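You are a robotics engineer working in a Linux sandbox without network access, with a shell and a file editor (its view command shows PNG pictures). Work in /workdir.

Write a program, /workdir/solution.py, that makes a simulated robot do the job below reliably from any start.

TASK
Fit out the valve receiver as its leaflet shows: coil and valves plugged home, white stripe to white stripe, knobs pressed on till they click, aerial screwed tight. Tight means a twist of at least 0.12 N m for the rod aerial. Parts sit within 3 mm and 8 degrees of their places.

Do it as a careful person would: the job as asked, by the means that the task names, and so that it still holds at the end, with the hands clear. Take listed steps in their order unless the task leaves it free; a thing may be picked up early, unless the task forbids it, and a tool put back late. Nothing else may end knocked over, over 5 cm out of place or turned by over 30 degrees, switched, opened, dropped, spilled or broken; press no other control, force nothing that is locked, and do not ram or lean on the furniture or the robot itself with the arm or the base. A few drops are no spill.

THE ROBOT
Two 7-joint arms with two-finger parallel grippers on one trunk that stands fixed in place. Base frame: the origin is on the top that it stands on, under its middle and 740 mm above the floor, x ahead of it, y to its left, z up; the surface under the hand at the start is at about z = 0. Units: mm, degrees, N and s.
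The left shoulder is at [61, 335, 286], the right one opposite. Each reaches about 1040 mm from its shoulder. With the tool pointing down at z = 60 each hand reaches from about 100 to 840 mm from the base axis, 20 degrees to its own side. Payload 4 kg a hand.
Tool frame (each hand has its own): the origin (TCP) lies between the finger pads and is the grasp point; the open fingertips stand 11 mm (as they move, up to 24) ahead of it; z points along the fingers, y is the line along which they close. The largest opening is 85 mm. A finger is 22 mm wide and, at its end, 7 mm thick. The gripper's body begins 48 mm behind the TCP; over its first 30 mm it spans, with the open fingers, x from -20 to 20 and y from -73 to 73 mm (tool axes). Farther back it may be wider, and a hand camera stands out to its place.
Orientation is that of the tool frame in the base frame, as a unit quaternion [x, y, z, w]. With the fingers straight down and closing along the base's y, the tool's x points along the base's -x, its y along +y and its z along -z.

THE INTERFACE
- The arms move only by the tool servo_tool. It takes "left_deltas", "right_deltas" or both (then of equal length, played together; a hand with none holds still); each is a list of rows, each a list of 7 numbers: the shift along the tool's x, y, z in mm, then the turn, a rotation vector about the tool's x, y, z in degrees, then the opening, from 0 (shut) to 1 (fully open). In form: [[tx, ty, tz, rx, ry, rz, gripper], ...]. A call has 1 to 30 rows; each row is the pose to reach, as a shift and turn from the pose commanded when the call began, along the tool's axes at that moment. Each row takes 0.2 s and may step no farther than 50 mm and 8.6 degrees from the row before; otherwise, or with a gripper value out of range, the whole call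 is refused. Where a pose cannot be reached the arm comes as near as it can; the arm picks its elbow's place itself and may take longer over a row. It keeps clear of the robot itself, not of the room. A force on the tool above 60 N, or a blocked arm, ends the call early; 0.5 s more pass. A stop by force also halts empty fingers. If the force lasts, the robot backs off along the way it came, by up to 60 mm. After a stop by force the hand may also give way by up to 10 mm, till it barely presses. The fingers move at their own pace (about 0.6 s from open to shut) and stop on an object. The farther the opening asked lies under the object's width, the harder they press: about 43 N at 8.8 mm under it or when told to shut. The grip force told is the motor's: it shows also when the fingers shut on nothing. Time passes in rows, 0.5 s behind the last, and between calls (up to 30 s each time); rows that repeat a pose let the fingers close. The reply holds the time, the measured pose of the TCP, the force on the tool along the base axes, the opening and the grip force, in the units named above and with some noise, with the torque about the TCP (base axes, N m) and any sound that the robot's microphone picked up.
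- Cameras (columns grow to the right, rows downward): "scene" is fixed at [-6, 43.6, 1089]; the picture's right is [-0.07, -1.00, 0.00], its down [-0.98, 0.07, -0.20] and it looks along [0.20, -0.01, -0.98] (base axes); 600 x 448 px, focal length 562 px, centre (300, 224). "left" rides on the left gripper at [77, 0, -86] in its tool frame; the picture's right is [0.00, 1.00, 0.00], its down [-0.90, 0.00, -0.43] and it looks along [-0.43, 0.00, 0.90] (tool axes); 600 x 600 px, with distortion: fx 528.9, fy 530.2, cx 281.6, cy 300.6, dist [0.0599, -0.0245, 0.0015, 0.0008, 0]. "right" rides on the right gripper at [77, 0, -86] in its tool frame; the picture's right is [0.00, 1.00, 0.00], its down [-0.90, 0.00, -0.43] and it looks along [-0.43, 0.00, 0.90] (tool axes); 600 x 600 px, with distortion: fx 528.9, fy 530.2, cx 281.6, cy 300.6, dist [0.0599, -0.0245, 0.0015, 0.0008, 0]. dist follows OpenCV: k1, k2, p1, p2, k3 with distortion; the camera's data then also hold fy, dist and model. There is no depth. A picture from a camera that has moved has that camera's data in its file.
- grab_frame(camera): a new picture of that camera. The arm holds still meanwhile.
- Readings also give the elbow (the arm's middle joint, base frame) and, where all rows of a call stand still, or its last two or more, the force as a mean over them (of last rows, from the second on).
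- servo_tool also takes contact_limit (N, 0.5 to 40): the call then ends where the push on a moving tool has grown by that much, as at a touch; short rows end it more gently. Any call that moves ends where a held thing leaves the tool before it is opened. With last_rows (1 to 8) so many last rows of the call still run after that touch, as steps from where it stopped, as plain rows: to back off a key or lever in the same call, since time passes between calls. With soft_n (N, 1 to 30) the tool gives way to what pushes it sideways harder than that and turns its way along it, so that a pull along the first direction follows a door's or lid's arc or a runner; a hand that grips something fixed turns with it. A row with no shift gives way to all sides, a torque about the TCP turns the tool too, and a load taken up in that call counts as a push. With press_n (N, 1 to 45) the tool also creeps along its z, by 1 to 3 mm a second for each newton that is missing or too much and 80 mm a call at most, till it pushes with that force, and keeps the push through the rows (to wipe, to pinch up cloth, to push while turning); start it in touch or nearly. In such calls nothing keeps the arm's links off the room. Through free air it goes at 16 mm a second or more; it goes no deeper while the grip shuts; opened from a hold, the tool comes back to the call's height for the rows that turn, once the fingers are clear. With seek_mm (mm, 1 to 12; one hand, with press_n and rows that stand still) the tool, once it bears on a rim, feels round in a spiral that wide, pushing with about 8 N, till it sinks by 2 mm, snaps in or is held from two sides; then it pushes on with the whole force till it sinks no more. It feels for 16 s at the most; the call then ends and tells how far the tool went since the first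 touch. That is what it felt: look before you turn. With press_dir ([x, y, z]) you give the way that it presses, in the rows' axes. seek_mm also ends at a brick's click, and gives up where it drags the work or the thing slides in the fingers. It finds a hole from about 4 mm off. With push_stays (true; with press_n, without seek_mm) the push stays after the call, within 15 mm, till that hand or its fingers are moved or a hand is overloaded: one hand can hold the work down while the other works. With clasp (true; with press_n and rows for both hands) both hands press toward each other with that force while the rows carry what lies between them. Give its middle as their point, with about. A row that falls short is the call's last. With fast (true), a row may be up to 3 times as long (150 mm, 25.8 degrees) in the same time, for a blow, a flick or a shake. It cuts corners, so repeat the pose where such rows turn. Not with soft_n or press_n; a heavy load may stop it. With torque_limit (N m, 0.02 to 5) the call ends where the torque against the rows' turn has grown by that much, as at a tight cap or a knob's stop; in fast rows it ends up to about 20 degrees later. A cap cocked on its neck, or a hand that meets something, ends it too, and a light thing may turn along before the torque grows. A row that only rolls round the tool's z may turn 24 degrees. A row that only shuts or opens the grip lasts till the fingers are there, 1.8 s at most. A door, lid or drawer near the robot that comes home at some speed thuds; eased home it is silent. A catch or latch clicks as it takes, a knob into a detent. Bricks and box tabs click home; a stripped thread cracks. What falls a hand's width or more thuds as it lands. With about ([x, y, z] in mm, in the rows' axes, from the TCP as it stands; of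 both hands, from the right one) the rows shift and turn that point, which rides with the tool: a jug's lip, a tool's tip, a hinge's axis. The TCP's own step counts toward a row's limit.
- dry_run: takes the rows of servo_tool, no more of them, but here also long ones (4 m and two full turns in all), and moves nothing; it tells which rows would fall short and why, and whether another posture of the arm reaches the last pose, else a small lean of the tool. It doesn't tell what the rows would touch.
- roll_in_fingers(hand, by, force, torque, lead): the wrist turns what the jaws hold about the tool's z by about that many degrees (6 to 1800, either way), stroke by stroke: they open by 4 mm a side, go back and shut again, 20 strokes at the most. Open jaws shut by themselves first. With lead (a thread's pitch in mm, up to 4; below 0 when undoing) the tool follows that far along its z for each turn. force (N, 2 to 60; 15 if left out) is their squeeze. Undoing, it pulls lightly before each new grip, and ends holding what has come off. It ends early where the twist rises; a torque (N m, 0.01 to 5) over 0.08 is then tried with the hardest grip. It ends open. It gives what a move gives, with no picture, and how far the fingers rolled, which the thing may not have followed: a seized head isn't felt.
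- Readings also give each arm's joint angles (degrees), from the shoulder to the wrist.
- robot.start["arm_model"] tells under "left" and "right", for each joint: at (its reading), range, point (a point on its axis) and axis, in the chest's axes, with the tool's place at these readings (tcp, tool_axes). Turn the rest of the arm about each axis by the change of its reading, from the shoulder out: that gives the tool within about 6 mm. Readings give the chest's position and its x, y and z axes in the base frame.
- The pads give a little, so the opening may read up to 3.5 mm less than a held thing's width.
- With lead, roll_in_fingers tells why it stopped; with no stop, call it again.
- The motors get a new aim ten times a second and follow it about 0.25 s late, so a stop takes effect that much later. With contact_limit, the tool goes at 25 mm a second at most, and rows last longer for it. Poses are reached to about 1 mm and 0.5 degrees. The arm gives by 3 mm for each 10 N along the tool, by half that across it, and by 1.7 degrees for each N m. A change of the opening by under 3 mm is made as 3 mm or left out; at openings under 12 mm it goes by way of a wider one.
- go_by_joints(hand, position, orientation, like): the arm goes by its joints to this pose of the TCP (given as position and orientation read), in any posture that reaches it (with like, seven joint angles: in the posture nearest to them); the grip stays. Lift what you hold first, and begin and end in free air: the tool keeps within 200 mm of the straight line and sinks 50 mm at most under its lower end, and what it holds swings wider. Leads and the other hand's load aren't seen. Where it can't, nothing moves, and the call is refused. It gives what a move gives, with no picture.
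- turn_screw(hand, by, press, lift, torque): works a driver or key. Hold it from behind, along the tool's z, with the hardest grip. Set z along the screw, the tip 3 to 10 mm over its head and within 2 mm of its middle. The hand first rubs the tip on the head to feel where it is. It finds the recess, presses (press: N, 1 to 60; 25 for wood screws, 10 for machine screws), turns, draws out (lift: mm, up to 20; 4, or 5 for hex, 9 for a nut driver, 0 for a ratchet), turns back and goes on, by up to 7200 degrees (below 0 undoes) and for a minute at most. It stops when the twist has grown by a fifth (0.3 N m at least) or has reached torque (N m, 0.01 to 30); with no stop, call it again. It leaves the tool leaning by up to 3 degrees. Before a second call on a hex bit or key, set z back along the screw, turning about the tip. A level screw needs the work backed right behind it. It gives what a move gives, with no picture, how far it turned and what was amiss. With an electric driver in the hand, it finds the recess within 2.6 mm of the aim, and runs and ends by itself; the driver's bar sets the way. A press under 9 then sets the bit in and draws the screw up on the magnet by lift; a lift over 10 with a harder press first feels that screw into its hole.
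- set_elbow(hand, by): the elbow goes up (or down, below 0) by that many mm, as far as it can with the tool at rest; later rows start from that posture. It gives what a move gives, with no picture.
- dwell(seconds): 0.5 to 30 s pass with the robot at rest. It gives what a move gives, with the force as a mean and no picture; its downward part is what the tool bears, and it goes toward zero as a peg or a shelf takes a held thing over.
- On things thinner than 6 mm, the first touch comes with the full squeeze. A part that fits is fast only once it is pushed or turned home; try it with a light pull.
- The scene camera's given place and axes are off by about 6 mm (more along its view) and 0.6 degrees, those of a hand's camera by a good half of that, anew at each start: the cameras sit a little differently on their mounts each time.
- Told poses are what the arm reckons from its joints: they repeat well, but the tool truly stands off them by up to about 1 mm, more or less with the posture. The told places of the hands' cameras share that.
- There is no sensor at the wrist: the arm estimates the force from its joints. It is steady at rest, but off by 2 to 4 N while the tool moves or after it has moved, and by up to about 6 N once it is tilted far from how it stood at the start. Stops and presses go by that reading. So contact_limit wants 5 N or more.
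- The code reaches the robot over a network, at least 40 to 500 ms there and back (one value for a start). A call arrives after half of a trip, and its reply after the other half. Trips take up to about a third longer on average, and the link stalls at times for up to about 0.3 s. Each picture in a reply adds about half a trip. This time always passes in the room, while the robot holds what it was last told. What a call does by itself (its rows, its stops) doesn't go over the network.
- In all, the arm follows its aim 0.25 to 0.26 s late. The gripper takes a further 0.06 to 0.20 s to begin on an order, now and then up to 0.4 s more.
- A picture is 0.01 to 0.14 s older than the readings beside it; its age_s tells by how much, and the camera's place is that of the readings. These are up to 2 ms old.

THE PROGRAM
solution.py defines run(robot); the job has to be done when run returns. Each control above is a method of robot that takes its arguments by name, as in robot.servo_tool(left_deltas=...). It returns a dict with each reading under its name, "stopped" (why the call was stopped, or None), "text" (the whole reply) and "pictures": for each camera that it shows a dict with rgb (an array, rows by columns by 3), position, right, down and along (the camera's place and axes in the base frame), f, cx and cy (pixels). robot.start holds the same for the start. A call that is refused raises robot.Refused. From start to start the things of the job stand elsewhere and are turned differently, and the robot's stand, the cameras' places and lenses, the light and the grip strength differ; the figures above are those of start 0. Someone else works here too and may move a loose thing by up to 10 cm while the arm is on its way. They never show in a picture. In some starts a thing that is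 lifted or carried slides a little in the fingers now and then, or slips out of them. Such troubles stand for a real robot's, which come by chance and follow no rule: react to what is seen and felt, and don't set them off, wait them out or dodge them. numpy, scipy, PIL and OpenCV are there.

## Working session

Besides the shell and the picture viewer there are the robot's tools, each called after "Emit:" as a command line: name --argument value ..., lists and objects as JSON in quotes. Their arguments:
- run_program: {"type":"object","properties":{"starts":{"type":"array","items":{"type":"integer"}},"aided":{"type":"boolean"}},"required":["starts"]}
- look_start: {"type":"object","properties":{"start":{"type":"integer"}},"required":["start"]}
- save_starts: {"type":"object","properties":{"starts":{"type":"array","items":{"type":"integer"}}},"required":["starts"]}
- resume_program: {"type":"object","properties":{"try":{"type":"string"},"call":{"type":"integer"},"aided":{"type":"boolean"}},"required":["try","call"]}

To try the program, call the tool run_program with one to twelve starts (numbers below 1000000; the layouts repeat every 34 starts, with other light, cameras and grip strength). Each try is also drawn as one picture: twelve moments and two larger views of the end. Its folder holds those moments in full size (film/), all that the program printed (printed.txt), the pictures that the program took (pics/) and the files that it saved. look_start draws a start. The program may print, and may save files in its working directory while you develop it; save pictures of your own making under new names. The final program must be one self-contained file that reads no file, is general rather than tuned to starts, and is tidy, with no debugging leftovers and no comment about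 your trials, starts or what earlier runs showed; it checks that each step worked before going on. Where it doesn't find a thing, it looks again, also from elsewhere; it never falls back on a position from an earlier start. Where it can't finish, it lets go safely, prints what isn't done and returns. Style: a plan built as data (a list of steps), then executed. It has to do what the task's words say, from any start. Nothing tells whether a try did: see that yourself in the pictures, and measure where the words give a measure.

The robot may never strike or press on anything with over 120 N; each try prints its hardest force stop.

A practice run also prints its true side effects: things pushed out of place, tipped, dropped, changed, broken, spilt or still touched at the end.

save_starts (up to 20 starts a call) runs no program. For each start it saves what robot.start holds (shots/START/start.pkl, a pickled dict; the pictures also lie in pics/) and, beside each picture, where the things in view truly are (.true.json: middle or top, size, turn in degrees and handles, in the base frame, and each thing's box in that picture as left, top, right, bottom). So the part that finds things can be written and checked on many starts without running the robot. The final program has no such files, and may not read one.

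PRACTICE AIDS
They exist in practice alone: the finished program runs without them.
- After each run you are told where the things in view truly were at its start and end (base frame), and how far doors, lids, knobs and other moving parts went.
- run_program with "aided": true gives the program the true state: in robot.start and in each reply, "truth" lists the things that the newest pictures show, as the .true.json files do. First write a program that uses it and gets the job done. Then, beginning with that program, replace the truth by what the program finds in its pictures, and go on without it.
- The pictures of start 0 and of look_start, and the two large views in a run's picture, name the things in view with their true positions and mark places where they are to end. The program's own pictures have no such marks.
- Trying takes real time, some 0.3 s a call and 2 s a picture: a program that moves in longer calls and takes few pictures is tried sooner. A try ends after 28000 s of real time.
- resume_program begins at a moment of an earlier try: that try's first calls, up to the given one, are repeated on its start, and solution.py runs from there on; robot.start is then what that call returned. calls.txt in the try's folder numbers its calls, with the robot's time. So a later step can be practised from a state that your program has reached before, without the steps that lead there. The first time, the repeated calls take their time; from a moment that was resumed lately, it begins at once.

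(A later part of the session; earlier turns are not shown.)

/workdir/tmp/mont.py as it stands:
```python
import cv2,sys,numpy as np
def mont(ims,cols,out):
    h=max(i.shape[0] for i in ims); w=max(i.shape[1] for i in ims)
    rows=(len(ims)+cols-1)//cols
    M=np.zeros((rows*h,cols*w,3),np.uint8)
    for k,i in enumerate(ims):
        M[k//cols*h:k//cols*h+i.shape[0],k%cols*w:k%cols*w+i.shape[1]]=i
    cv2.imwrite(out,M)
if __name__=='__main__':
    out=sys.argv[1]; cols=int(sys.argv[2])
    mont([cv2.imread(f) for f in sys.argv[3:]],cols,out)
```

View /workdir/tmp/m0.png

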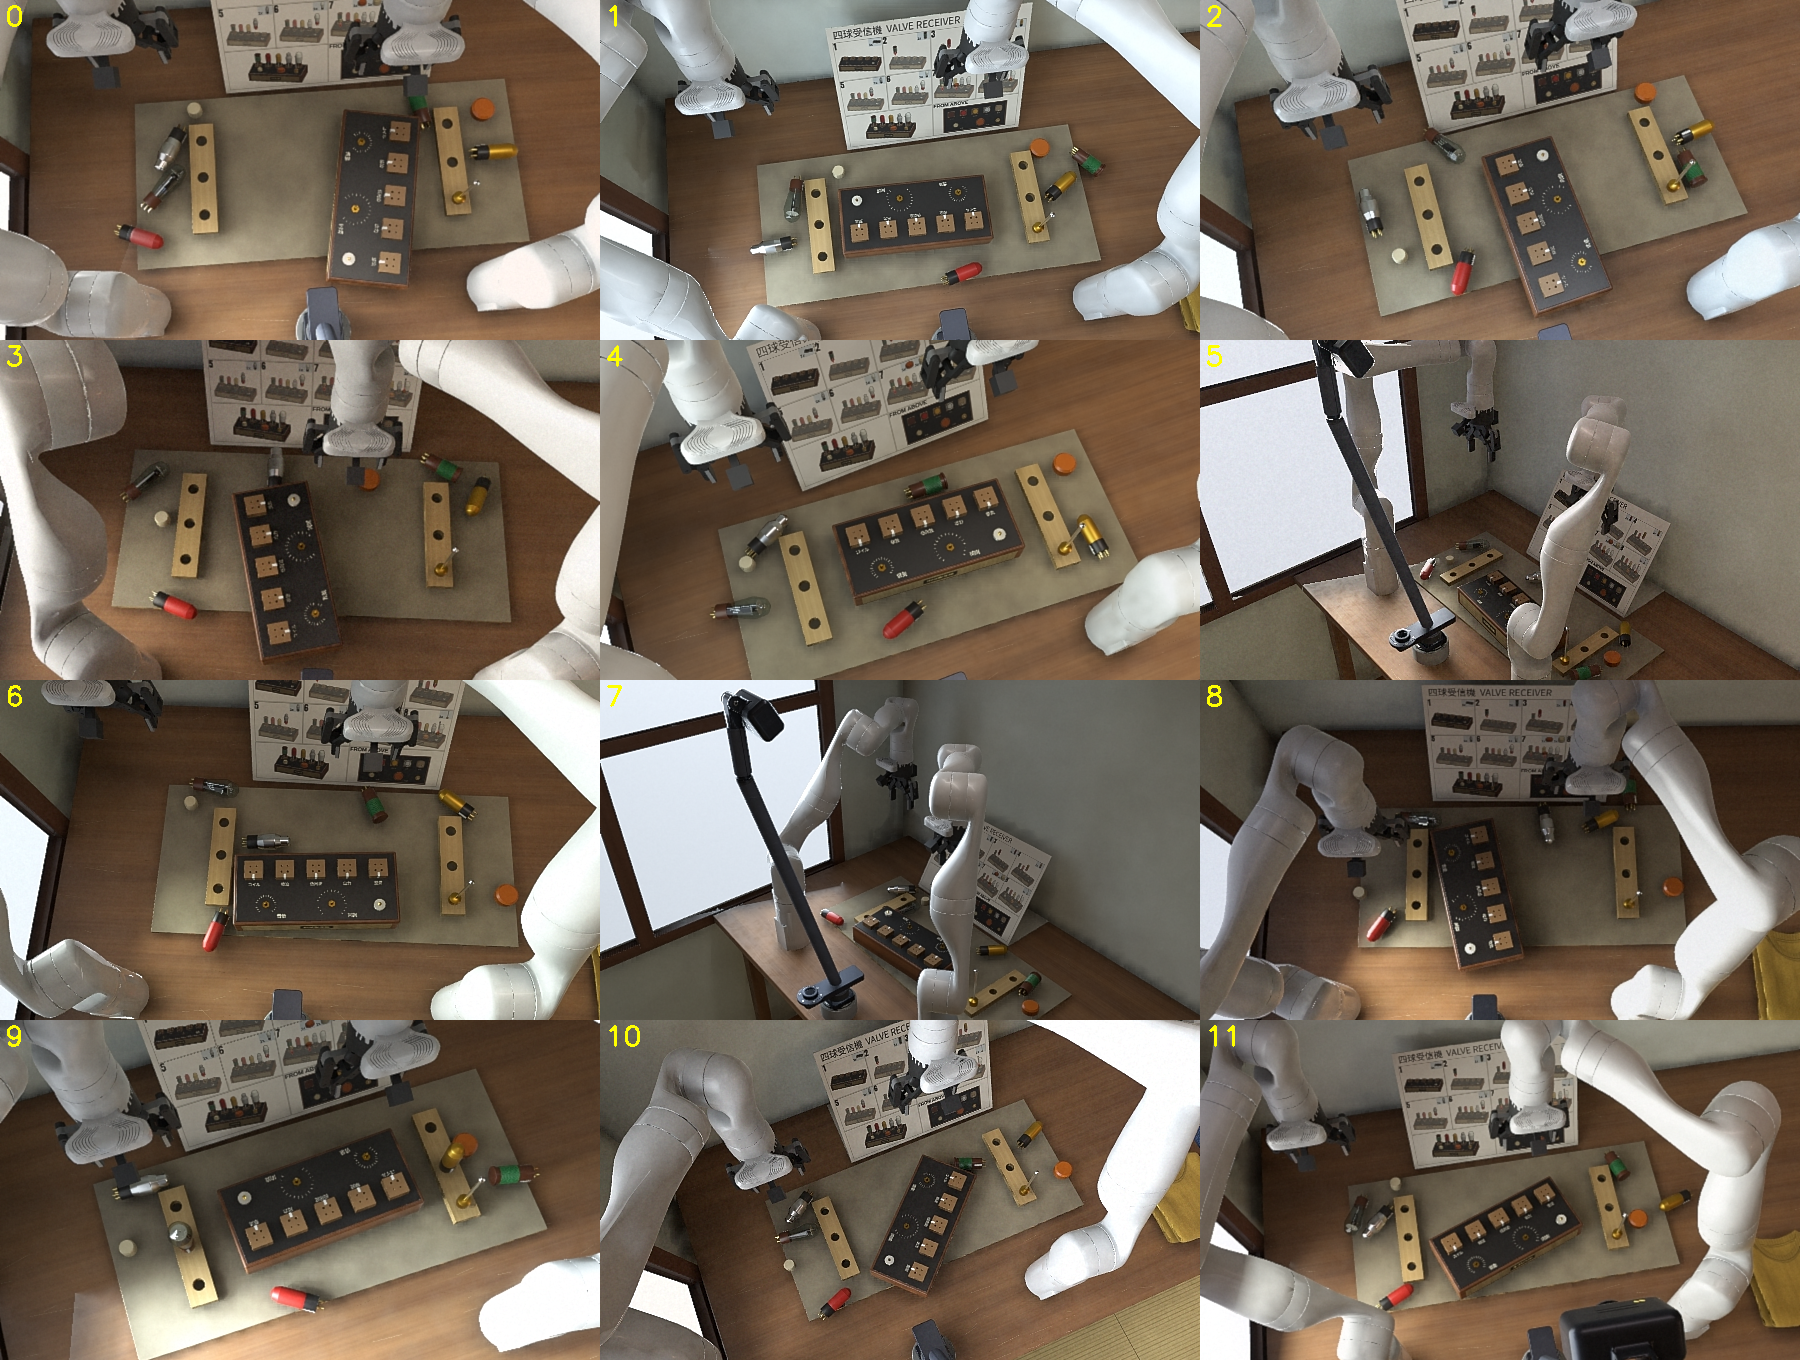

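View /workdir/tmp/m1.png

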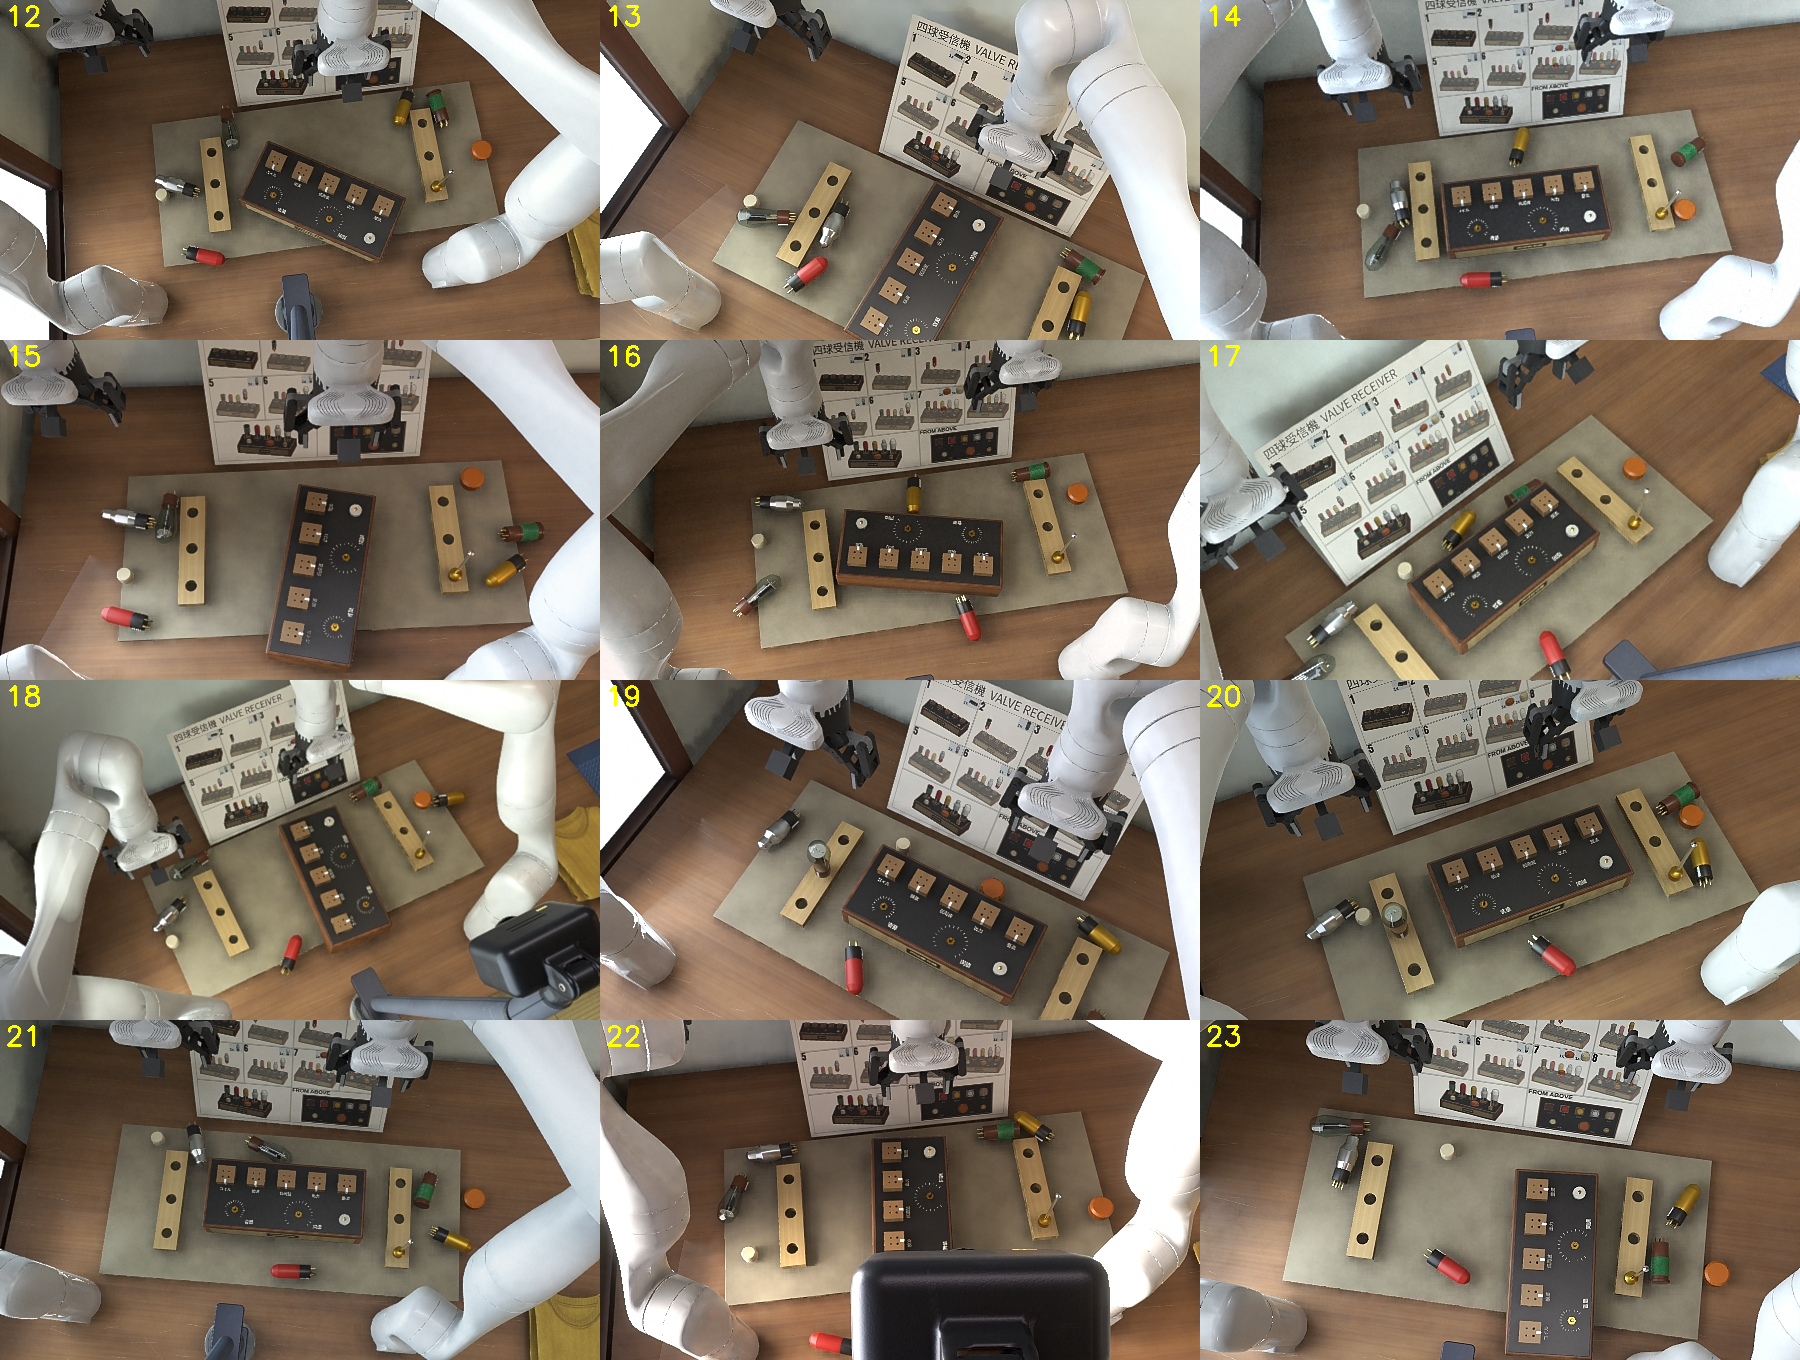

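View /workdir/tmp/m2.png

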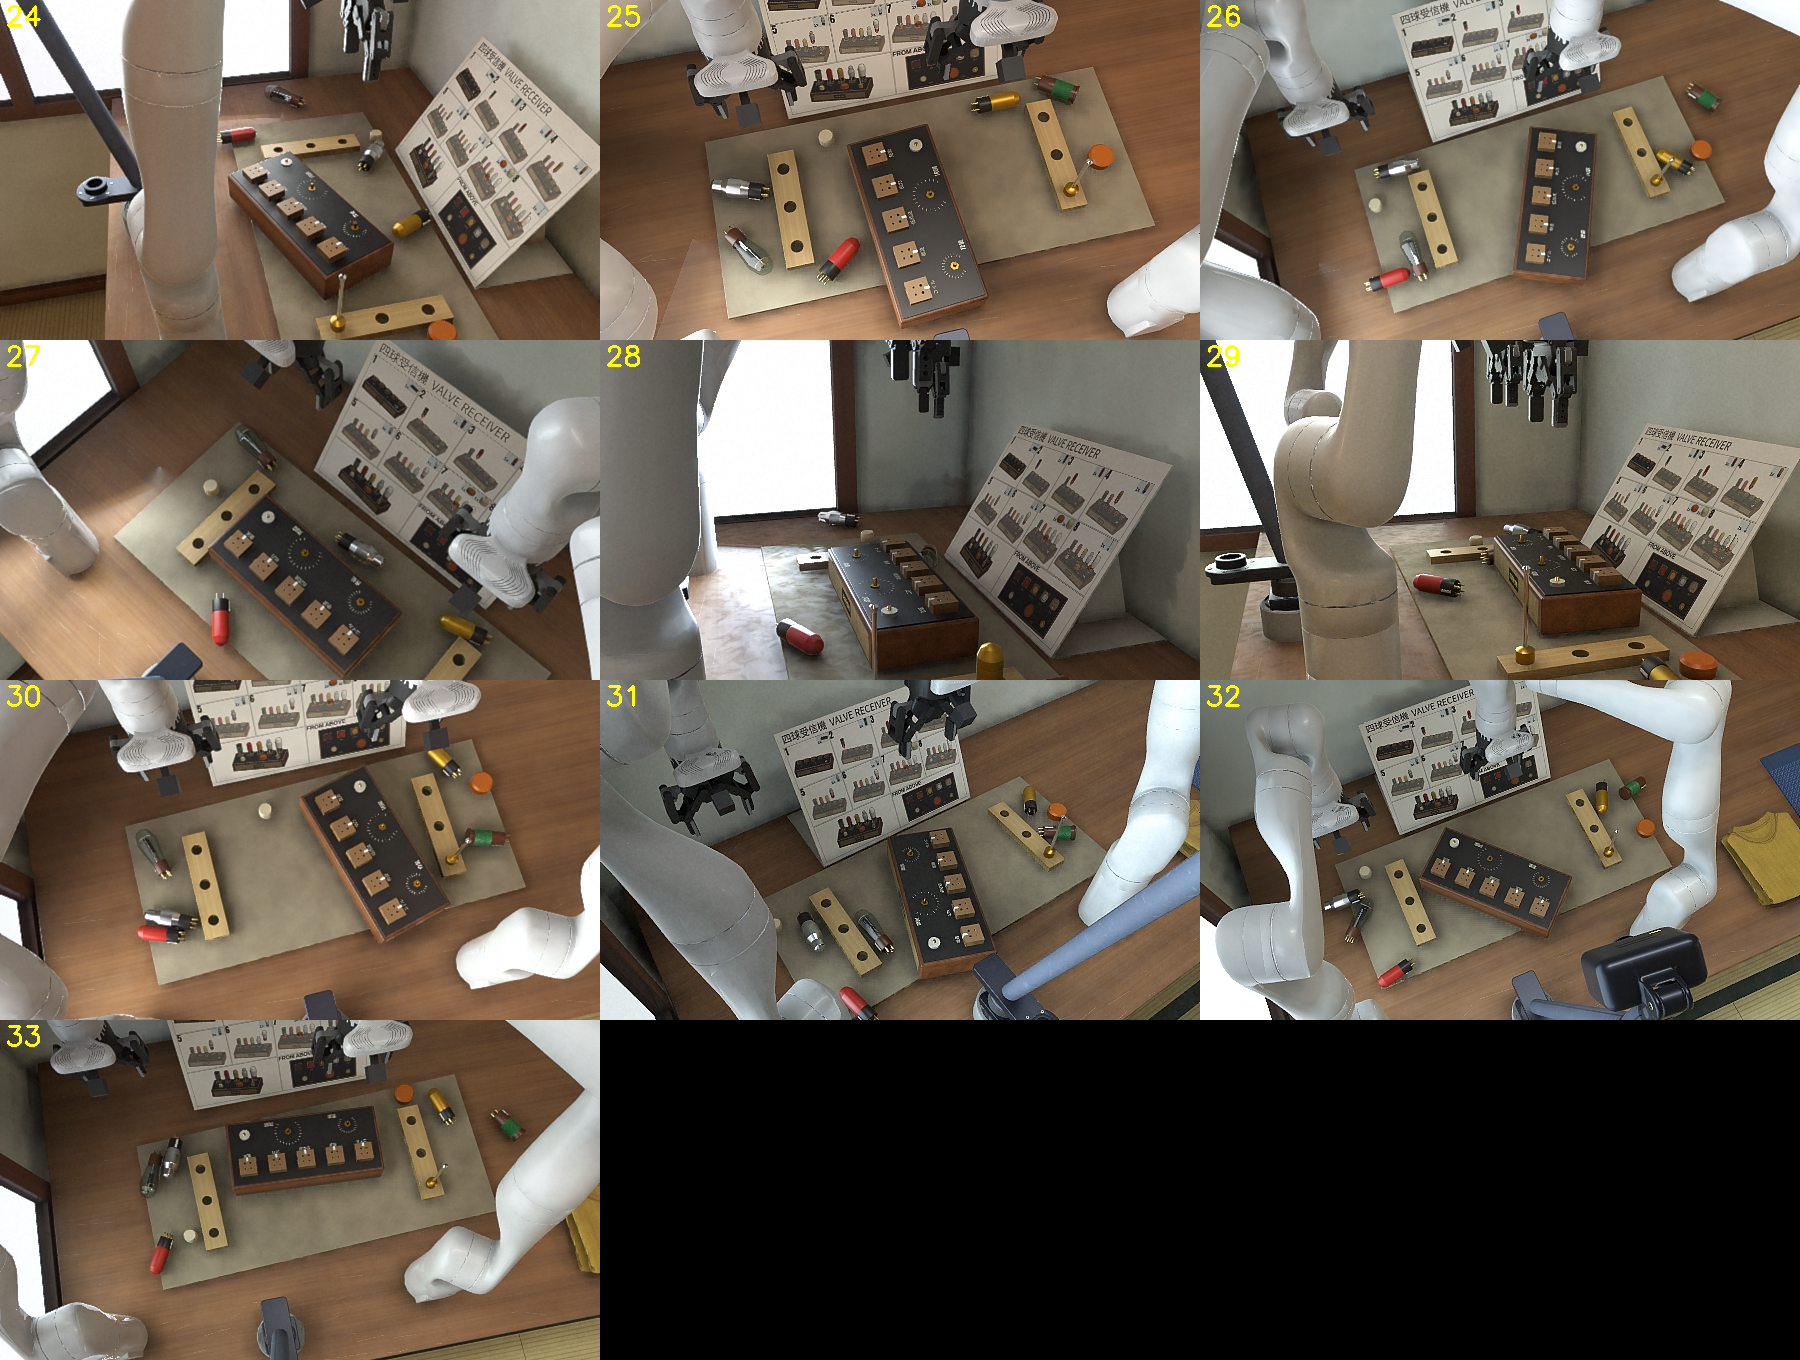

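```bash
cd /workdir; python3 - <<'E'
import json,pickle,numpy as np
names=set()
for s in range(34):
    T={}
    for c in ['scene','left','right']:
        for x in json.load(open(f'shots/{s}/pics/000_{c}.true.json'))['things']: T[x['name']]=x
    names|=set((n,tuple(x['size'])) for n,x in T.items())
    f=lambda n:(lambda x:'%4d %4d %3d y%4d t%2d'%(*x['centre'],x['yaw'],x['tilt']))(T[n]) if n in T else '?'
    print(s,'| B',f('beige work board')[:9],'| C',f('receiver cabinet'),'| L',f('valve receiver leaflet')[:9],'| A',f('rod aerial'), '|',' '.join('%s%d'%(n[:2],T[n]['tilt']) for n in ['green coil','red valve','gold valve','silver valve','clear valve','small cream knob','large orange knob'] if n in T))
for n in sorted(names): print(n)
E
```

```text
0 | B  311  -36 | C  239 -116  46 y 170 t 1 | L  591  -51 | A  231 -281  88 y  90 t 0 | gr88 re90 go90 si87 cl85 sm0 la0
1 | B  311   14 | C  294   42  49 y  88 t 0 | L  588  -35 | A  231 -231  88 y  90 t 0 | gr96 re90 go90 si87 cl85 sm0 la0
2 | B  361  -86 | C  273  -54  46 y   3 t 1 | L  637 -100 | A  281 -331  88 y  90 t 0 | gr87 re90 go90 si87 cl85 sm0 la0
3 | B  361   14 | C  266   64  46 y  13 t 1 | L  647   27 | A  281 -231  88 y  90 t 0 | gr87 re90 go90 si87 cl85 sm0 la0
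4 | B  318  -68 | C  328  -68  49 y -93 t 0 | L  639  -85 | A  224 -307  88 y  87 t 0 | gr87 re90 go90 si87 cl81 sm0 la0
5 | B  311  -36 | C  234  -64  49 y -95 t 0 | L  599  -45 | A  231 -281  88 y  90 t 0 | gr87 re90 go90 si87 cl85 sm0 la0
6 | B  361  -86 | C  283  -45  49 y -87 t 0 | L  644 -105 | A  281 -331  88 y  90 t 0 | gr87 re91 go90 si87 cl85 sm0 la0
7 | B  361   14 | C  285   49  49 y  97 t 0 | L  643  105 | A  281 -231  88 y  90 t 0 | gr87 re90 go90 si87 cl85 sm0 la0
8 | B  361  -86 | C  306   18  46 y-168 t 1 | L  643  -86 | A  281 -331  88 y  90 t 0 | gr96 re90 go90 si87 cl85 sm0 la0
9 | B  361  -86 | C  360  -87  49 y  93 t 0 | L  640  -93 | A  281 -331  88 y  90 t 0 | gr87 re90 go0 si87 cl0 sm0 la0
10 | B  361 -136 | C  296 -108  49 y 134 t 0 | L  639 -216 | A  281 -381  88 y  90 t 0 | gr87 re90 go90 si87 cl85 sm0 la0
11 | B  361   14 | C  316   29  49 y -69 t 0 | L  648   13 | A  281 -231  88 y  90 t 0 | gr87 re90 go82 si87 cl85 sm0 la0
12 | B  311  -92 | C  230  -80  49 y-121 t 0 | L  592 -124 | A  236 -338  88 y  91 t 0 | gr87 re91 go90 si87 cl85 sm0 la0
13 | B  311  -36 | C  289  -41  49 y  -4 t 0 | L  587  -50 | A  231 -281  88 y  90 t 0 | gr88 re90 go90 si87 cl85 sm0 la0
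14 | B  361  -86 | C  320  -49  49 y -90 t 0 | L  637 -100 | A  281 -331  88 y  90 t 0 | gr87 re90 go90 si87 cl85 sm0 la0
15 | B  355  -86 | C  283  -87  46 y -12 t 1 | L  642  -87 | A  278 -332  88 y  91 t 0 | gr100 re91 go90 si88 cl85 sm0 la0
16 | B  361  -86 | C  332  -51  49 y  77 t 0 | L  645  -90 | A  281 -331  88 y  90 t 0 | gr87 re105 go90 si87 cl81 sm0 la0
17 | B  311   14 | C  321   14  49 y -90 t 0 | L  592   46 | A  231 -231  88 y  90 t 0 | gr87 re90 go90 si87 cl76 sm0 la0
18 | B  361  -36 | C  315  -63  46 y  -4 t 1 | L  637  -50 | A  281 -281  88 y  90 t 0 | gr87 re90 go101 si87 cl85 sm0 la0
19 | B  352 -103 | C  362 -103  49 y -90 t 0 | L  637 -100 | A  270 -347  88 y  90 t 0 | gr87 re90 go90 si87 cl0 sm0 la0
20 | B  341  -83 | C  351  -83  49 y -92 t 0 | L  637 -100 | A  254 -326  88 y  88 t 0 | gr88 re90 go90 si87 cl0 sm0 la0
21 | B  295  -81 | C  305  -81  49 y -89 t 0 | L  592  -70 | A  219 -328  88 y  91 t 0 | gr87 re90 go91 si87 cl85 sm0 la0
22 | B  311  -36 | C  264  -26  46 y  -5 t 1 | L  587  -50 | A  231 -281  88 y  90 t 0 | gr88 re90 go90 si87 cl85 sm0 la0
23 | B  311  -36 | C  235 -137  46 y   5 t 1 | L  589  -51 | A  231 -281  88 y  90 t 0 | gr87 re90 go90 si87 cl85 sm0 la0
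24 | B  361  -86 | C  287  -89  49 y 111 t 0 | L  645  -85 | A  281 -331  88 y  90 t 0 | gr87 re90 go90 si87 cl85 sm0 la0
25 | B  361  -36 | C  278    4  46 y   4 t 1 | L  644  -25 | A  281 -281  88 y  90 t 0 | gr87 re90 go90 si87 cl85 sm0 la0
26 | B  361  -86 | C  298 -101  49 y -26 t 0 | L  643 -101 | A  281 -331  88 y  90 t 0 | gr87 re90 go90 si87 cl85 sm0 la0
27 | B  302  -85 | C  293  -42  49 y  89 t 0 | L  587 -100 | A  224 -331  88 y  90 t 0 | gr87 re91 go90 si87 cl85 sm0 la0
28 | B  361   14 | C  371   14  49 y -90 t 0 | L  641   42 | A  281 -231  88 y  90 t 0 | gr87 re90 go0 si87 cl85 sm0 la0
29 | B  353   -5 | C  415   -4  49 y -95 t 0 | L  637    0 | A  270 -249  88 y  89 t 0 | gr99 re90 go90 si87 cl85 sm0 la0
30 | B  344  -81 | C  317 -173  49 y  15 t 0 | L  643 -104 | A  271 -328  88 y  92 t 0 | gr87 re90 go90 si87 cl85 sm0 la0
31 | B  311  -86 | C  262  -39  49 y 159 t 0 | L  587 -100 | A  231 -331  88 y  90 t 0 | gr87 re90 go90 si87 cl85 sm0 la0
32 | B  361  -86 | C  317  -45  49 y  43 t 0 | L  640  -91 | A  281 -331  88 y  90 t 0 | gr77 re90 go90 si104 cl81 sm0 la0
33 | B  333 -136 | C  387 -123  49 y  87 t 0 | L  646 -104 | A  264 -385  88 y  93 t 0 | gr87 re91 go90 si87 cl85 sm0 la0
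('beige work board', (760.0, 340.0, 33.0))
('clear valve', (42.0, 42.0, 114.0))
('gold valve', (30.0, 30.0, 96.0))
('green coil', (36.0, 36.0, 85.0))
('large orange knob', (46.0, 46.0, 20.0))
('receiver cabinet', (330.0, 150.0, 79.0))
('red valve', (30.0, 30.0, 96.0))
('rod aerial', (24.0, 24.0, 125.0))
('silver valve', (36.0, 36.0, 106.0))
('small cream knob', (28.0, 28.0, 20.0))
('valve receiver leaflet', (420.0, 193.0, 265.0))
```

```bash
cd /workdir; mkdir -p dev; cat > dev/base.py <<'E'
import math, pickle
import numpy as np, cv2
from scipy.spatial.transform import Rotation as Rot

def unit(v):
    v=np.asarray(v,float); return v/np.linalg.norm(v)
def frame(z,x):
    z=unit(z); x=np.asarray(x,float); x=unit(x-z*(x@z)); return np.column_stack([x,np.cross(z,x),z])
def down(yaw=180.):
    a=math.radians(yaw); return frame([0,0,-1],[math.cos(a),math.sin(a),0])
CAMP=np.array([77.,0,-86]); CAMA=unit([-0.43,0,0.903])
def look_pose(target,direction,dist,xhint):
    """tool pose so that the camera looks along direction at target"""
    d=unit(direction); C=frame(d,xhint)
    T=frame(CAMA,[1,0,0])
    R=C@T.T
    return np.asarray(target,float)-d*dist-R@CAMP,R
class Bot:
    def __init__(s,robot):
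        s.r=robot; s.last=robot.start; s.cmd={}; s.grip={}
        for h in('left','right'):
            s.cmd[h]=s.pose(h); s.grip[h]=min(1,s.last[h+'_grip_width']/85)
        s.n=0
    def pose(s,h):
        return np.array(s.last[h+'_position'],float),Rot.from_quat(s.last[h+'_orientation']).as_matrix()
    def rows(s,h,p,R,g,step=45,ang=8):
        p0,R0=s.cmd[h]
        d=R0.T@(np.asarray(p,float)-p0); w=Rot.from_matrix(R0.T@R).as_rotvec(degrees=True)
        n=max(1,math.ceil(np.linalg.norm(d)/step),math.ceil(np.linalg.norm(w)/ang))
        return [[*(d*k/n),*(w*k/n),g] for k in range(1,n+1)]
    def move(s,h,p,R=None,g=None,step=45,ang=8,hold=0,**kw):
        if R is None: R=s.cmd[h][1]
        if g is None: g=s.grip[h]
        while True:
            rows=s.rows(h,p,R,g,step,ang)
            rows=rows+[rows[-1]]*hold
            done=len(rows)<=30
            rows=rows[:30]
            s.last=s.r.servo_tool(**{h+'_deltas':[[float(v) for v in r] for r in rows]},**kw)
            s.grip[h]=g
            p0,R0=s.cmd[h]
            s.cmd[h]=(p0+R0@np.array(rows[-1][:3]),R0@Rot.from_rotvec(rows[-1][3:6],degrees=True).as_matrix())
            if s.last['stopped']:
                print('STOPPED',s.last['stopped']); s.cmd[h]=s.pose(h); break
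            if done: break
        pm,Rm=s.pose(h)
        print(h,'to',np.round(p,1),'err',np.round(pm-p,1),round(Rot.from_matrix(Rm.T@R).magnitude()*57.3,1),'J',s.last[h+'_joint angles'],'F',s.last[h+'_force'],'w',s.last[h+'_grip_width'],'t',s.last['t'],list(s.last['pictures']))
        return s.last
    def snap(s,c,tag=''):
        r=s.r.grab_frame(camera=c)
        pickle.dump(r,open(f'snap{s.n:02d}_{c}_{tag}.pkl','wb')); s.n+=1
        return r
E
cat > dev/e1.py <<'E'
def run(robot):
    b=Bot(robot)
    T={t['name']:t for t in robot.start['truth']}
    print(robot.start['truth'])
    L=np.array(T['valve receiver leaflet']['centre'])
    r=b.move('left',[387,330,373])
    print(r['text']); print({k:v for k,v in r.items() if k not in('pictures','text')})
    d=unit([1,0,-1.0])
    for dy,dz,dist in((0,0,400),(100,60,230),(-100,60,230),(-100,-60,230),(100,-60,230)):
        p,R=look_pose(L+[dz*0.6-20,dy,dz],d,dist,[-1,0,-1])
        b.move('right',p,R); r=b.snap('right','leaf')
    print(r['text']); print({k:v for k,v in r.items() if k not in('pictures','text')})
    C=np.array(T['receiver cabinet']['centre'])
    b.move('right',[358,-115,359],down())
    for dy,dist in((0,400),(-100,200),(0,200),(100,200)):
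        p,R=look_pose(C+[0,dy,25],[0.1,0,-1],dist,[-1,0,0])
        b.move('right',p,R); r=b.snap('right','cab')
    b.move('right',[358,-215,300],down())
    for n in('green coil','gold valve','large orange knob','rod aerial'):
        p,R=look_pose(T[n]['centre'],[0.3,0,-1],200 if n[0]!='r' else 260,[-1,0,0])
        b.move('right',p+[0,0,100],R);b.move('right',p,R); r=b.snap('right',n[:4]);b.move('right',p+[0,0,100],R)
    b.move('right',[358,-315,300],down())
    for n in('silver valve','clear valve','small cream knob','red valve'):
        p,R=look_pose(T[n]['centre'],[0.3,0,-1],200,[-1,0,0])
        b.move('left',p+[0,0,100],R);b.move('left',p,R); r=b.snap('left',n[:4]);b.move('left',p+[0,0,100],R)
E
cat dev/base.py dev/e1.py > solution.py
```

```text
(no output)
```

Emit:
run_program --starts '[4]' --aided true

```text
start 4: the program ran to its end; ended at 69 s after 54 calls; force stops 0; side effects: none; picture: runs/004_start4/film.png
truly, at the start (base frame, mm): receiver cabinet middle [328.0, -68.0, 49.0], turned -93.0 degrees; green coil middle [442.0, -110.0, 25.0], turned 3.0 degrees; red valve middle [206.0, 26.0, 24.0], turned -160.0 degrees; gold valve middle [230.0, -374.0, 24.0], turned 89.0 degrees; silver valve middle [455.0, 211.0, 26.0], turned 45.0 degrees; clear valve middle [331.0, 300.0, 26.0], turned 28.0 degrees; small cream knob middle [416.0, 266.0, 19.0], turned -67.0 degrees; large orange knob middle [393.0, -395.0, 19.0], turned 22.0 degrees; rod aerial middle [224.0, -307.0, 88.0], turned 87.0 degrees; valve receiver leaflet middle [639.0, -85.0, 133.0], turned -87.0 degrees; beige work board middle [318.0, -68.0, 17.0], turned -93.0 degrees
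truly, at the end (base frame, mm): receiver cabinet middle [328.0, -68.0, 49.0], turned -93.0 degrees; green coil middle [442.0, -110.0, 25.0], turned 3.0 degrees; red valve middle [206.0, 26.0, 24.0], turned -160.0 degrees; gold valve middle [230.0, -374.0, 24.0], turned 89.0 degrees; silver valve middle [455.0, 211.0, 26.0], turned 45.0 degrees; clear valve middle [331.0, 300.0, 26.0], turned 28.0 degrees; small cream knob middle [416.0, 266.0, 19.0], turned -67.0 degrees; large orange knob middle [393.0, -395.0, 19.0], turned 22.0 degrees; rod aerial middle [224.0, -307.0, 88.0], turned 87.0 degrees; beige work board middle [318.0, -68.0, 17.0], turned -93.0 degrees; valve receiver leaflet middle [639.0, -85.0, 133.0], turned -87.0 degrees
5 []
right to [ 398.5 -395.   113.8] err [-1.   0.1 -0.2] 0.2 J [-49.7, 43.5, -62.2, 112.0, 41.9, 62.5, 146.7] F [0.5, 0.4, 1.4] w 85.1 t 40.8 []
right to [ 398.5 -395.   213.8] err [ 0.3 -0.2  0.1] 0.1 J [-55.5, 35.2, -70.9, 103.4, 31.8, 76.0, 154.6] F [1.4, -0.9, -1.1] w 85.1 t 42.9 []
right to [ 212.3 -307.   340.3] err [-0.2 -1.1 -0.4] 0.3 J [-100.3, 25.7, -133.3, 112.7, 13.4, 92.6, 142.6] F [2.3, -0.9, -0.1] w 85.1 t 44.8 []
right to [ 212.3 -307.   240.3] err [ 0.  -0.8 -0.6] 0.2 J [-95.5, 21.2, -119.4, 128.1, 15.2, 71.7, 147.0] F [1.7, -0.8, 0.9] w 85.1 t 46.1 []
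right to [ 212.3 -307.   340.3] err [ 0.2 -0.8 -0.4] 0.2 J [-100.0, 25.7, -132.9, 112.6, 13.3, 92.7, 142.8] F [1.4, 0.6, 0.4] w 85.1 t 47.4 []
right to [ 358 -315  300] err [-0.4 -0.7 -0.4] 0.5 J [-72.2, 14.7, -88.8, 106.3, 15.2, 74.4, 159.0] F [-0.8, 0.1, 0.5] w 85.1 t 48.9 []
left to [460.5 211.  220.8] err [-0.3 -0.4  1.8] 0.4 J [-16.2, 34.2, -50.5, 89.6, 22.1, 76.1, 142.1] F [0.9, -0.8, -0.1] w 85.1 t 51.2 []
left to [460.5 211.  120.8] err [ 0.4 -0.3 -0.2] 0.2 J [-13.5, 42.1, -45.8, 97.8, 28.6, 61.9, 137.7] F [-0.2, 0.0, 1.3] w 85.1 t 53.2 []
left to [460.5 211.  220.8] err [ 0.6 -0.2  0.7] 0.2 J [-16.3, 34.5, -50.7, 89.5, 22.3, 76.1, 142.1] F [0.4, -0.5, -0.5] w 85.1 t 54.5 []
left to [336.5 300.  220.8] err [ 0.6 -0.4 -0.4] 0.2 J [-42.5, 17.1, -58.9, 113.7, 13.4, 66.3, 157.3] F [2.6, -1.1, 1.3] w 85.1 t 56.1 []
left to [336.5 300.  120.8] err [-0.  -0.3 -0.2] 0.2 J [-31.9, 28.7, -49.8, 123.3, 25.7, 49.3, 145.1] F [0.0, -0.1, 2.7] w 85.1 t 57.4 []
left to [336.5 300.  220.8] err [1.3 0.1 0.1] 0.3 J [-43.1, 17.2, -59.6, 113.7, 13.6, 66.4, 157.0] F [1.2, -0.6, 0.0] w 85.1 t 58.7 []
left to [421.5 266.  213.8] err [-0.6  0.2  0.6] 0.2 J [-27.6, 29.5, -53.7, 99.7, 21.1, 71.5, 147.5] F [0.4, 0.0, 1.7] w 85.1 t 60.6 []
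left to [421.5 266.  113.8] err [-0.8  0.   0.6] 0.2 J [-22.7, 38.2, -47.4, 108.1, 29.3, 56.7, 141.0] F [1.1, -0.7, 2.2] w 85.1 t 62.0 []
left to [421.5 266.  213.8] err [ 0.6  0.  -0.3] 0.2 J [-27.0, 29.4, -52.7, 99.6, 20.7, 71.3, 148.0] F [1.9, -0.8, 1.1] w 85.1 t 64.1 []
left to [211.5  26.  218.8] err [ 0.1 -0.9 -0.5] 0.3 J [14.3, 23.4, -57.3, 107.7, 12.8, 63.0, 103.8] F [1.7, -1.1, 1.2] w 85.1 t 66.5 []
left to [211.5  26.  118.8] err [-0.3  0.5 -0.2] 0.2 J [21.9, 33.0, -48.9, 116.9, 22.8, 46.1, 96.5] F [0.4, -0.2, 2.0] w 85.1 t 67.8 []
left to [211.5  26.  218.8] err [ 0.2 -0.3 -0.5] 0.2 J [13.7, 23.5, -58.0, 107.9, 13.1, 62.8, 103.5] F [1.9, 0.7, 1.0] w 85.1 t 69.3 []
```

```bash
cd /workdir; ls runs/004_start4 runs/004_start4/pics; head -c 5000 runs/004_start4/printed.txt; cat runs/004_start4/calls.txt | head -20
```

```text
runs/004_start4:
calls.txt
film
film.png
pics
printed.txt
snap00_right_leaf.pkl
snap01_right_leaf.pkl
snap02_right_leaf.pkl
snap03_right_leaf.pkl
snap04_right_leaf.pkl
snap05_right_cab.pkl
snap06_right_cab.pkl
snap07_right_cab.pkl
snap08_right_cab.pkl
snap09_right_gree.pkl
snap10_right_gold.pkl
snap11_right_larg.pkl
snap12_right_rod .pkl
snap13_left_silv.pkl
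snap14_left_clea.pkl
snap15_left_smal.pkl
snap16_left_red .pkl
solution.py

runs/004_start4/pics:
000_left.json
000_left.png
000_right.json
000_right.png
000_scene.json
000_scene.png
003_right.json
003_right.png
006_right.json
006_right.png
008_right.json
008_right.png
010_right.json
010_right.png
013_right.json
013_right.png
016_right.json
016_right.png
019_right.json
019_right.png
021_right.json
021_right.png
023_right.json
023_right.png
028_right.json
028_right.png
033_right.json
033_right.png
038_right.json
038_right.png
043_right.json
043_right.png
049_left.json
049_left.png
054_left.json
054_left.png
059_left.json
059_left.png
064_left.json
064_left.png
[{'name': 'receiver cabinet', 'centre': [328.0, -68.0, 49.0], 'size': [330.0, 150.0, 79.0], 'yaw': -93.0, 'tilt': 0, 'foot_top_z': [9.0, 88.0]}, {'name': 'green coil', 'centre': [442.0, -110.0, 25.0], 'size': [36.0, 36.0, 85.0], 'yaw': 3.0, 'tilt': 87, 'foot_top_z': [-2.0, 52.0]}, {'name': 'red valve', 'centre': [206.0, 26.0, 24.0], 'size': [30.0, 30.0, 96.0], 'yaw': -160.0, 'tilt': 90, 'foot_top_z': [5.0, 43.0]}, {'name': 'gold valve', 'centre': [230.0, -374.0, 24.0], 'size': [30.0, 30.0, 96.0], 'yaw': 89.0, 'tilt': 90, 'foot_top_z': [8.0, 41.0]}, {'name': 'silver valve', 'centre': [455.0, 211.0, 26.0], 'size': [36.0, 36.0, 106.0], 'yaw': 45.0, 'tilt': 87, 'foot_top_z': [3.0, 49.0]}, {'name': 'clear valve', 'centre': [331.0, 300.0, 26.0], 'size': [42.0, 42.0, 114.0], 'yaw': 28.0, 'tilt': 81, 'foot_top_z': [-7.0, 59.0]}, {'name': 'small cream knob', 'centre': [416.0, 266.0, 19.0], 'size': [28.0, 28.0, 20.0], 'yaw': -67.0, 'tilt': 0, 'foot_top_z': [9.0, 29.0]}, {'name': 'large orange knob', 'centre': [393.0, -395.0, 19.0], 'size': [46.0, 46.0, 20.0], 'yaw': 22.0, 'tilt': 0, 'foot_top_z': [9.0, 29.0]}, {'name': 'rod aerial',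 'centre': [224.0, -307.0, 88.0], 'size': [24.0, 24.0, 125.0], 'yaw': 87.0, 'tilt': 0, 'foot_top_z': [25.0, 150.0]}, {'name': 'valve receiver leaflet', 'centre': [639.0, -85.0, 133.0], 'size': [420.0, 193.0, 265.0], 'yaw': -87.0, 'tilt': 0, 'foot_top_z': [0.0, 265.0]}, {'name': 'beige work board', 'centre': [318.0, -68.0, 17.0], 'size': [760.0, 340.0, 33.0], 'yaw': -93.0, 'tilt': 0, 'foot_top_z': [0.0, 33.0]}]
left to [387 330 373] err [0.5 0.  0.2] 0.1 J [-52.3, 5.6, -57.0, 91.1, 4.7, 85.8, 175.1] F [0.0, -1.6, 1.0] w 85.1 t 2.5 []
t: 2.5
left_position: [387.5, 330.0, 373.2]
left_orientation: [0.0, 1.0, 0.0, 0.001]
left_force: [0.0, -1.6, 1.0]
left_ft_torque: [0.21, -0.01, 0.03]
left_grip_width: 85.1
left_gripper_force: 0.1
left_joint angles: [-52.3, 5.6, -57.0, 91.1, 4.7, 85.8, 175.1]
left_elbow: [75.0, 363.0, 705.0]
right_position: [430.8, -159.5, 345.2]
right_orientation: [-0.001, 1.0, 0.0, 0.0]
right_force: [0.0, -0.1, 0.0]
right_ft_torque: [0.01, -0.01, 0.0]
right_grip_width: 85.1
right_gripper_force: 0.1
right_joint angles: [-7.3, 18.2, -44.4, 83.1, 12.6, 83.9, 143.1]
right_elbow: [185.0, -352.9, 686.9]
left joints allow a turn about the tool's z of: [0.0, -350.0]
chest position: [0.2, -0.0, 285.6]
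chest axes: [[1.0, 0.0, 0.0], [0.0, 1.0, 0.0], [0.0, 0.0, 1.0]]
{'stopped': None, 't': 2.5, 'left_position': [387.5, 330.0, 373.2], 'left_orientation': [0.0, 1.0, 0.0, 0.001], 'left_force': [0.0, -1.6, 1.0], 'left_ft_torque': [0.21, -0.01, 0.03], 'left_grip_width': 85.1, 'left_gripper_force': 0.1, 'left_joint angles': [-52.3, 5.6, -57.0, 91.1, 4.7, 85.8, 175.1], 'left_elbow': [75.0, 363.0, 705.0], 'right_position': [430.8, -159.5, 345.2], 'right_orientation': [-0.001, 1.0, 0.0, 0.0], 'right_force': [0.0, -0.1, 0.0], 'right_ft_torque': [0.01, -0.01, 0.0], 'right_grip_width': 85.1, 'right_gripper_force': 0.1, 'right_joint angles': [-7.3, 18.2, -44.4, 83.1, 12.6, 83.9, 143.1], 'right_elbow': [185.0, -352.9, 686.9], "left joints allow a turn about the tool's z of": [0.0, -350.0], 'chest position': [0.2, -0.0, 285.6], 'chest axes': [[1.0, 0.0, 0.0], [0.0, 1.0, 0.0], [0.0, 0.0, 1.0]], 'truth': [{'name': 'receiver cabinet', 'centre': [328.0, -68.0, 49.0], 'size': [330.0, 150.0, 79.0], 'yaw': -93.0, 'tilt': 0, 'foot_top_z': [9.0, 88.0]}, {'name': 'green coil', 'centre': [442.0, -110.0, 25.0], 'size': [36.0, 36.0, 85.0], 'yaw': 3.0, 'tilt': 87, 'foot_top_z': [-2.0, 52.0]}, {'name': 'red valve', 'centre': [206.0, 26.0, 24.0], 'size': [30.0, 30.0, 96.0], 'yaw': -160.0, 'tilt': 90, 'foot_top_z': [5.0, 43.0]}, {'name': 'gold valve', 'centre': [230.0, -374.0, 24.0], 'size': [30.0, 30.0, 96.0], 'yaw': 89.0, 'tilt': 90, 'foot_top_z': [8.0, 41.0]}, {'name': 'silver valve', 'centre': [455.0, 211.0, 26.0], 'size': [36.0, 36.0, 106.0], 'yaw': 45.0, 'tilt': 87, 'foot_top_z': [3.0, 49.0]}, {'name': 'clear valve', 'centre': [331.0, 300.0, 26.0], 'size': [42.0, 42.0, 114.0], 'yaw': 28.0, 'tilt': 81, 'foot_top_z': [-7.0, 59.0]}, {'name': 'small cream knob', 'centre': [416.0, 266.0, 19.0], 'size':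 [28.0, 28.0, 20.0], 'yaw': -67.0, 'tilt': 0, 'foot_top_z': [9.0, 29.0]}, {'name': 'large orange knob', 'centre': [393.0, -395.0, 19.0], 'size': [46.0, 46.0, 20.0], 'yaw': 22.0, 'tilt': 0, 'foot_top_z': [9.0, 29.0]}, {'name': 'rod aerial', 'centre': [224.0, -307.0, 88.0], 'size': [24.0, 24.0, 125.0], 'yaw': 87.0, 'tilt': 0, 'foot_top_z': [25.0, 150.0]}, {'name': 'valve receiver leaflet', 'centre': [639.0, -85.0, 133.0], 'size': [420.0, 193.0, 265.0], 'yaw': -87.0, 'tilt': 0, 'foot_top_z': [0.0, 265.0]}, {'name': 'beige work board', 'centre': [318.0, -68.0, 17.0], 'size': [760.0, 340.0, 33.0], 'yaw': -93.0, 'tilt': 0, 'foot_top_z': [0.0, 33.0]}]}
right to [437.5 -85.  360.5] err [-0.5 -0.7  0.4] 0.2 J [4.7, 11.7, -45.2, 90.4, 24.3, 69.3, 125.5] F [-0.5, -0.7, 1.1] w 85.1 t 3.9 []
right to [593.7  15.  300.3] err [-0.3 -0.51 2.5 s servo_tool
2 3.9 s servo_tool
3 4.0 s grab_frame
4 6.4 s servo_tool
5 6.5 s grab_frame
6 8.9 s servo_tool
7 9.0 s grab_frame
8 10.6 s servo_tool
9 10.8 s grab_frame
10 12.6 s servo_tool
11 12.7 s grab_frame
12 14.8 s servo_tool
13 16.0 s servo_tool
14 16.1 s grab_frame
15 18.5 s servo_tool
16 18.6 s grab_frame
17 20.6 s servo_tool
18 20.7 s grab_frame
19 21.9 s servo_tool
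20 22.0 s grab_frame
```

```bash
cd /workdir; python3 - <<'E'
import sys; sys.path.insert(0,'tmp')
from mont import *
P='runs/004_start4/pics/'
f=lambda n:cv2.rotate(cv2.imread(P+n+'.png'),cv2.ROTATE_180)
mont([f(n+'_right') for n in('003','006','008','010','013','016')],3,'tmp/a.png')
mont([f(n+'_right') for n in('019','021','023','028','033','038')],3,'tmp/b.png')
mont([f(n) for n in('043_right','049_left','054_left','059_left','064_left')],3,'tmp/c.png')
E
```

```text
(no output)
```

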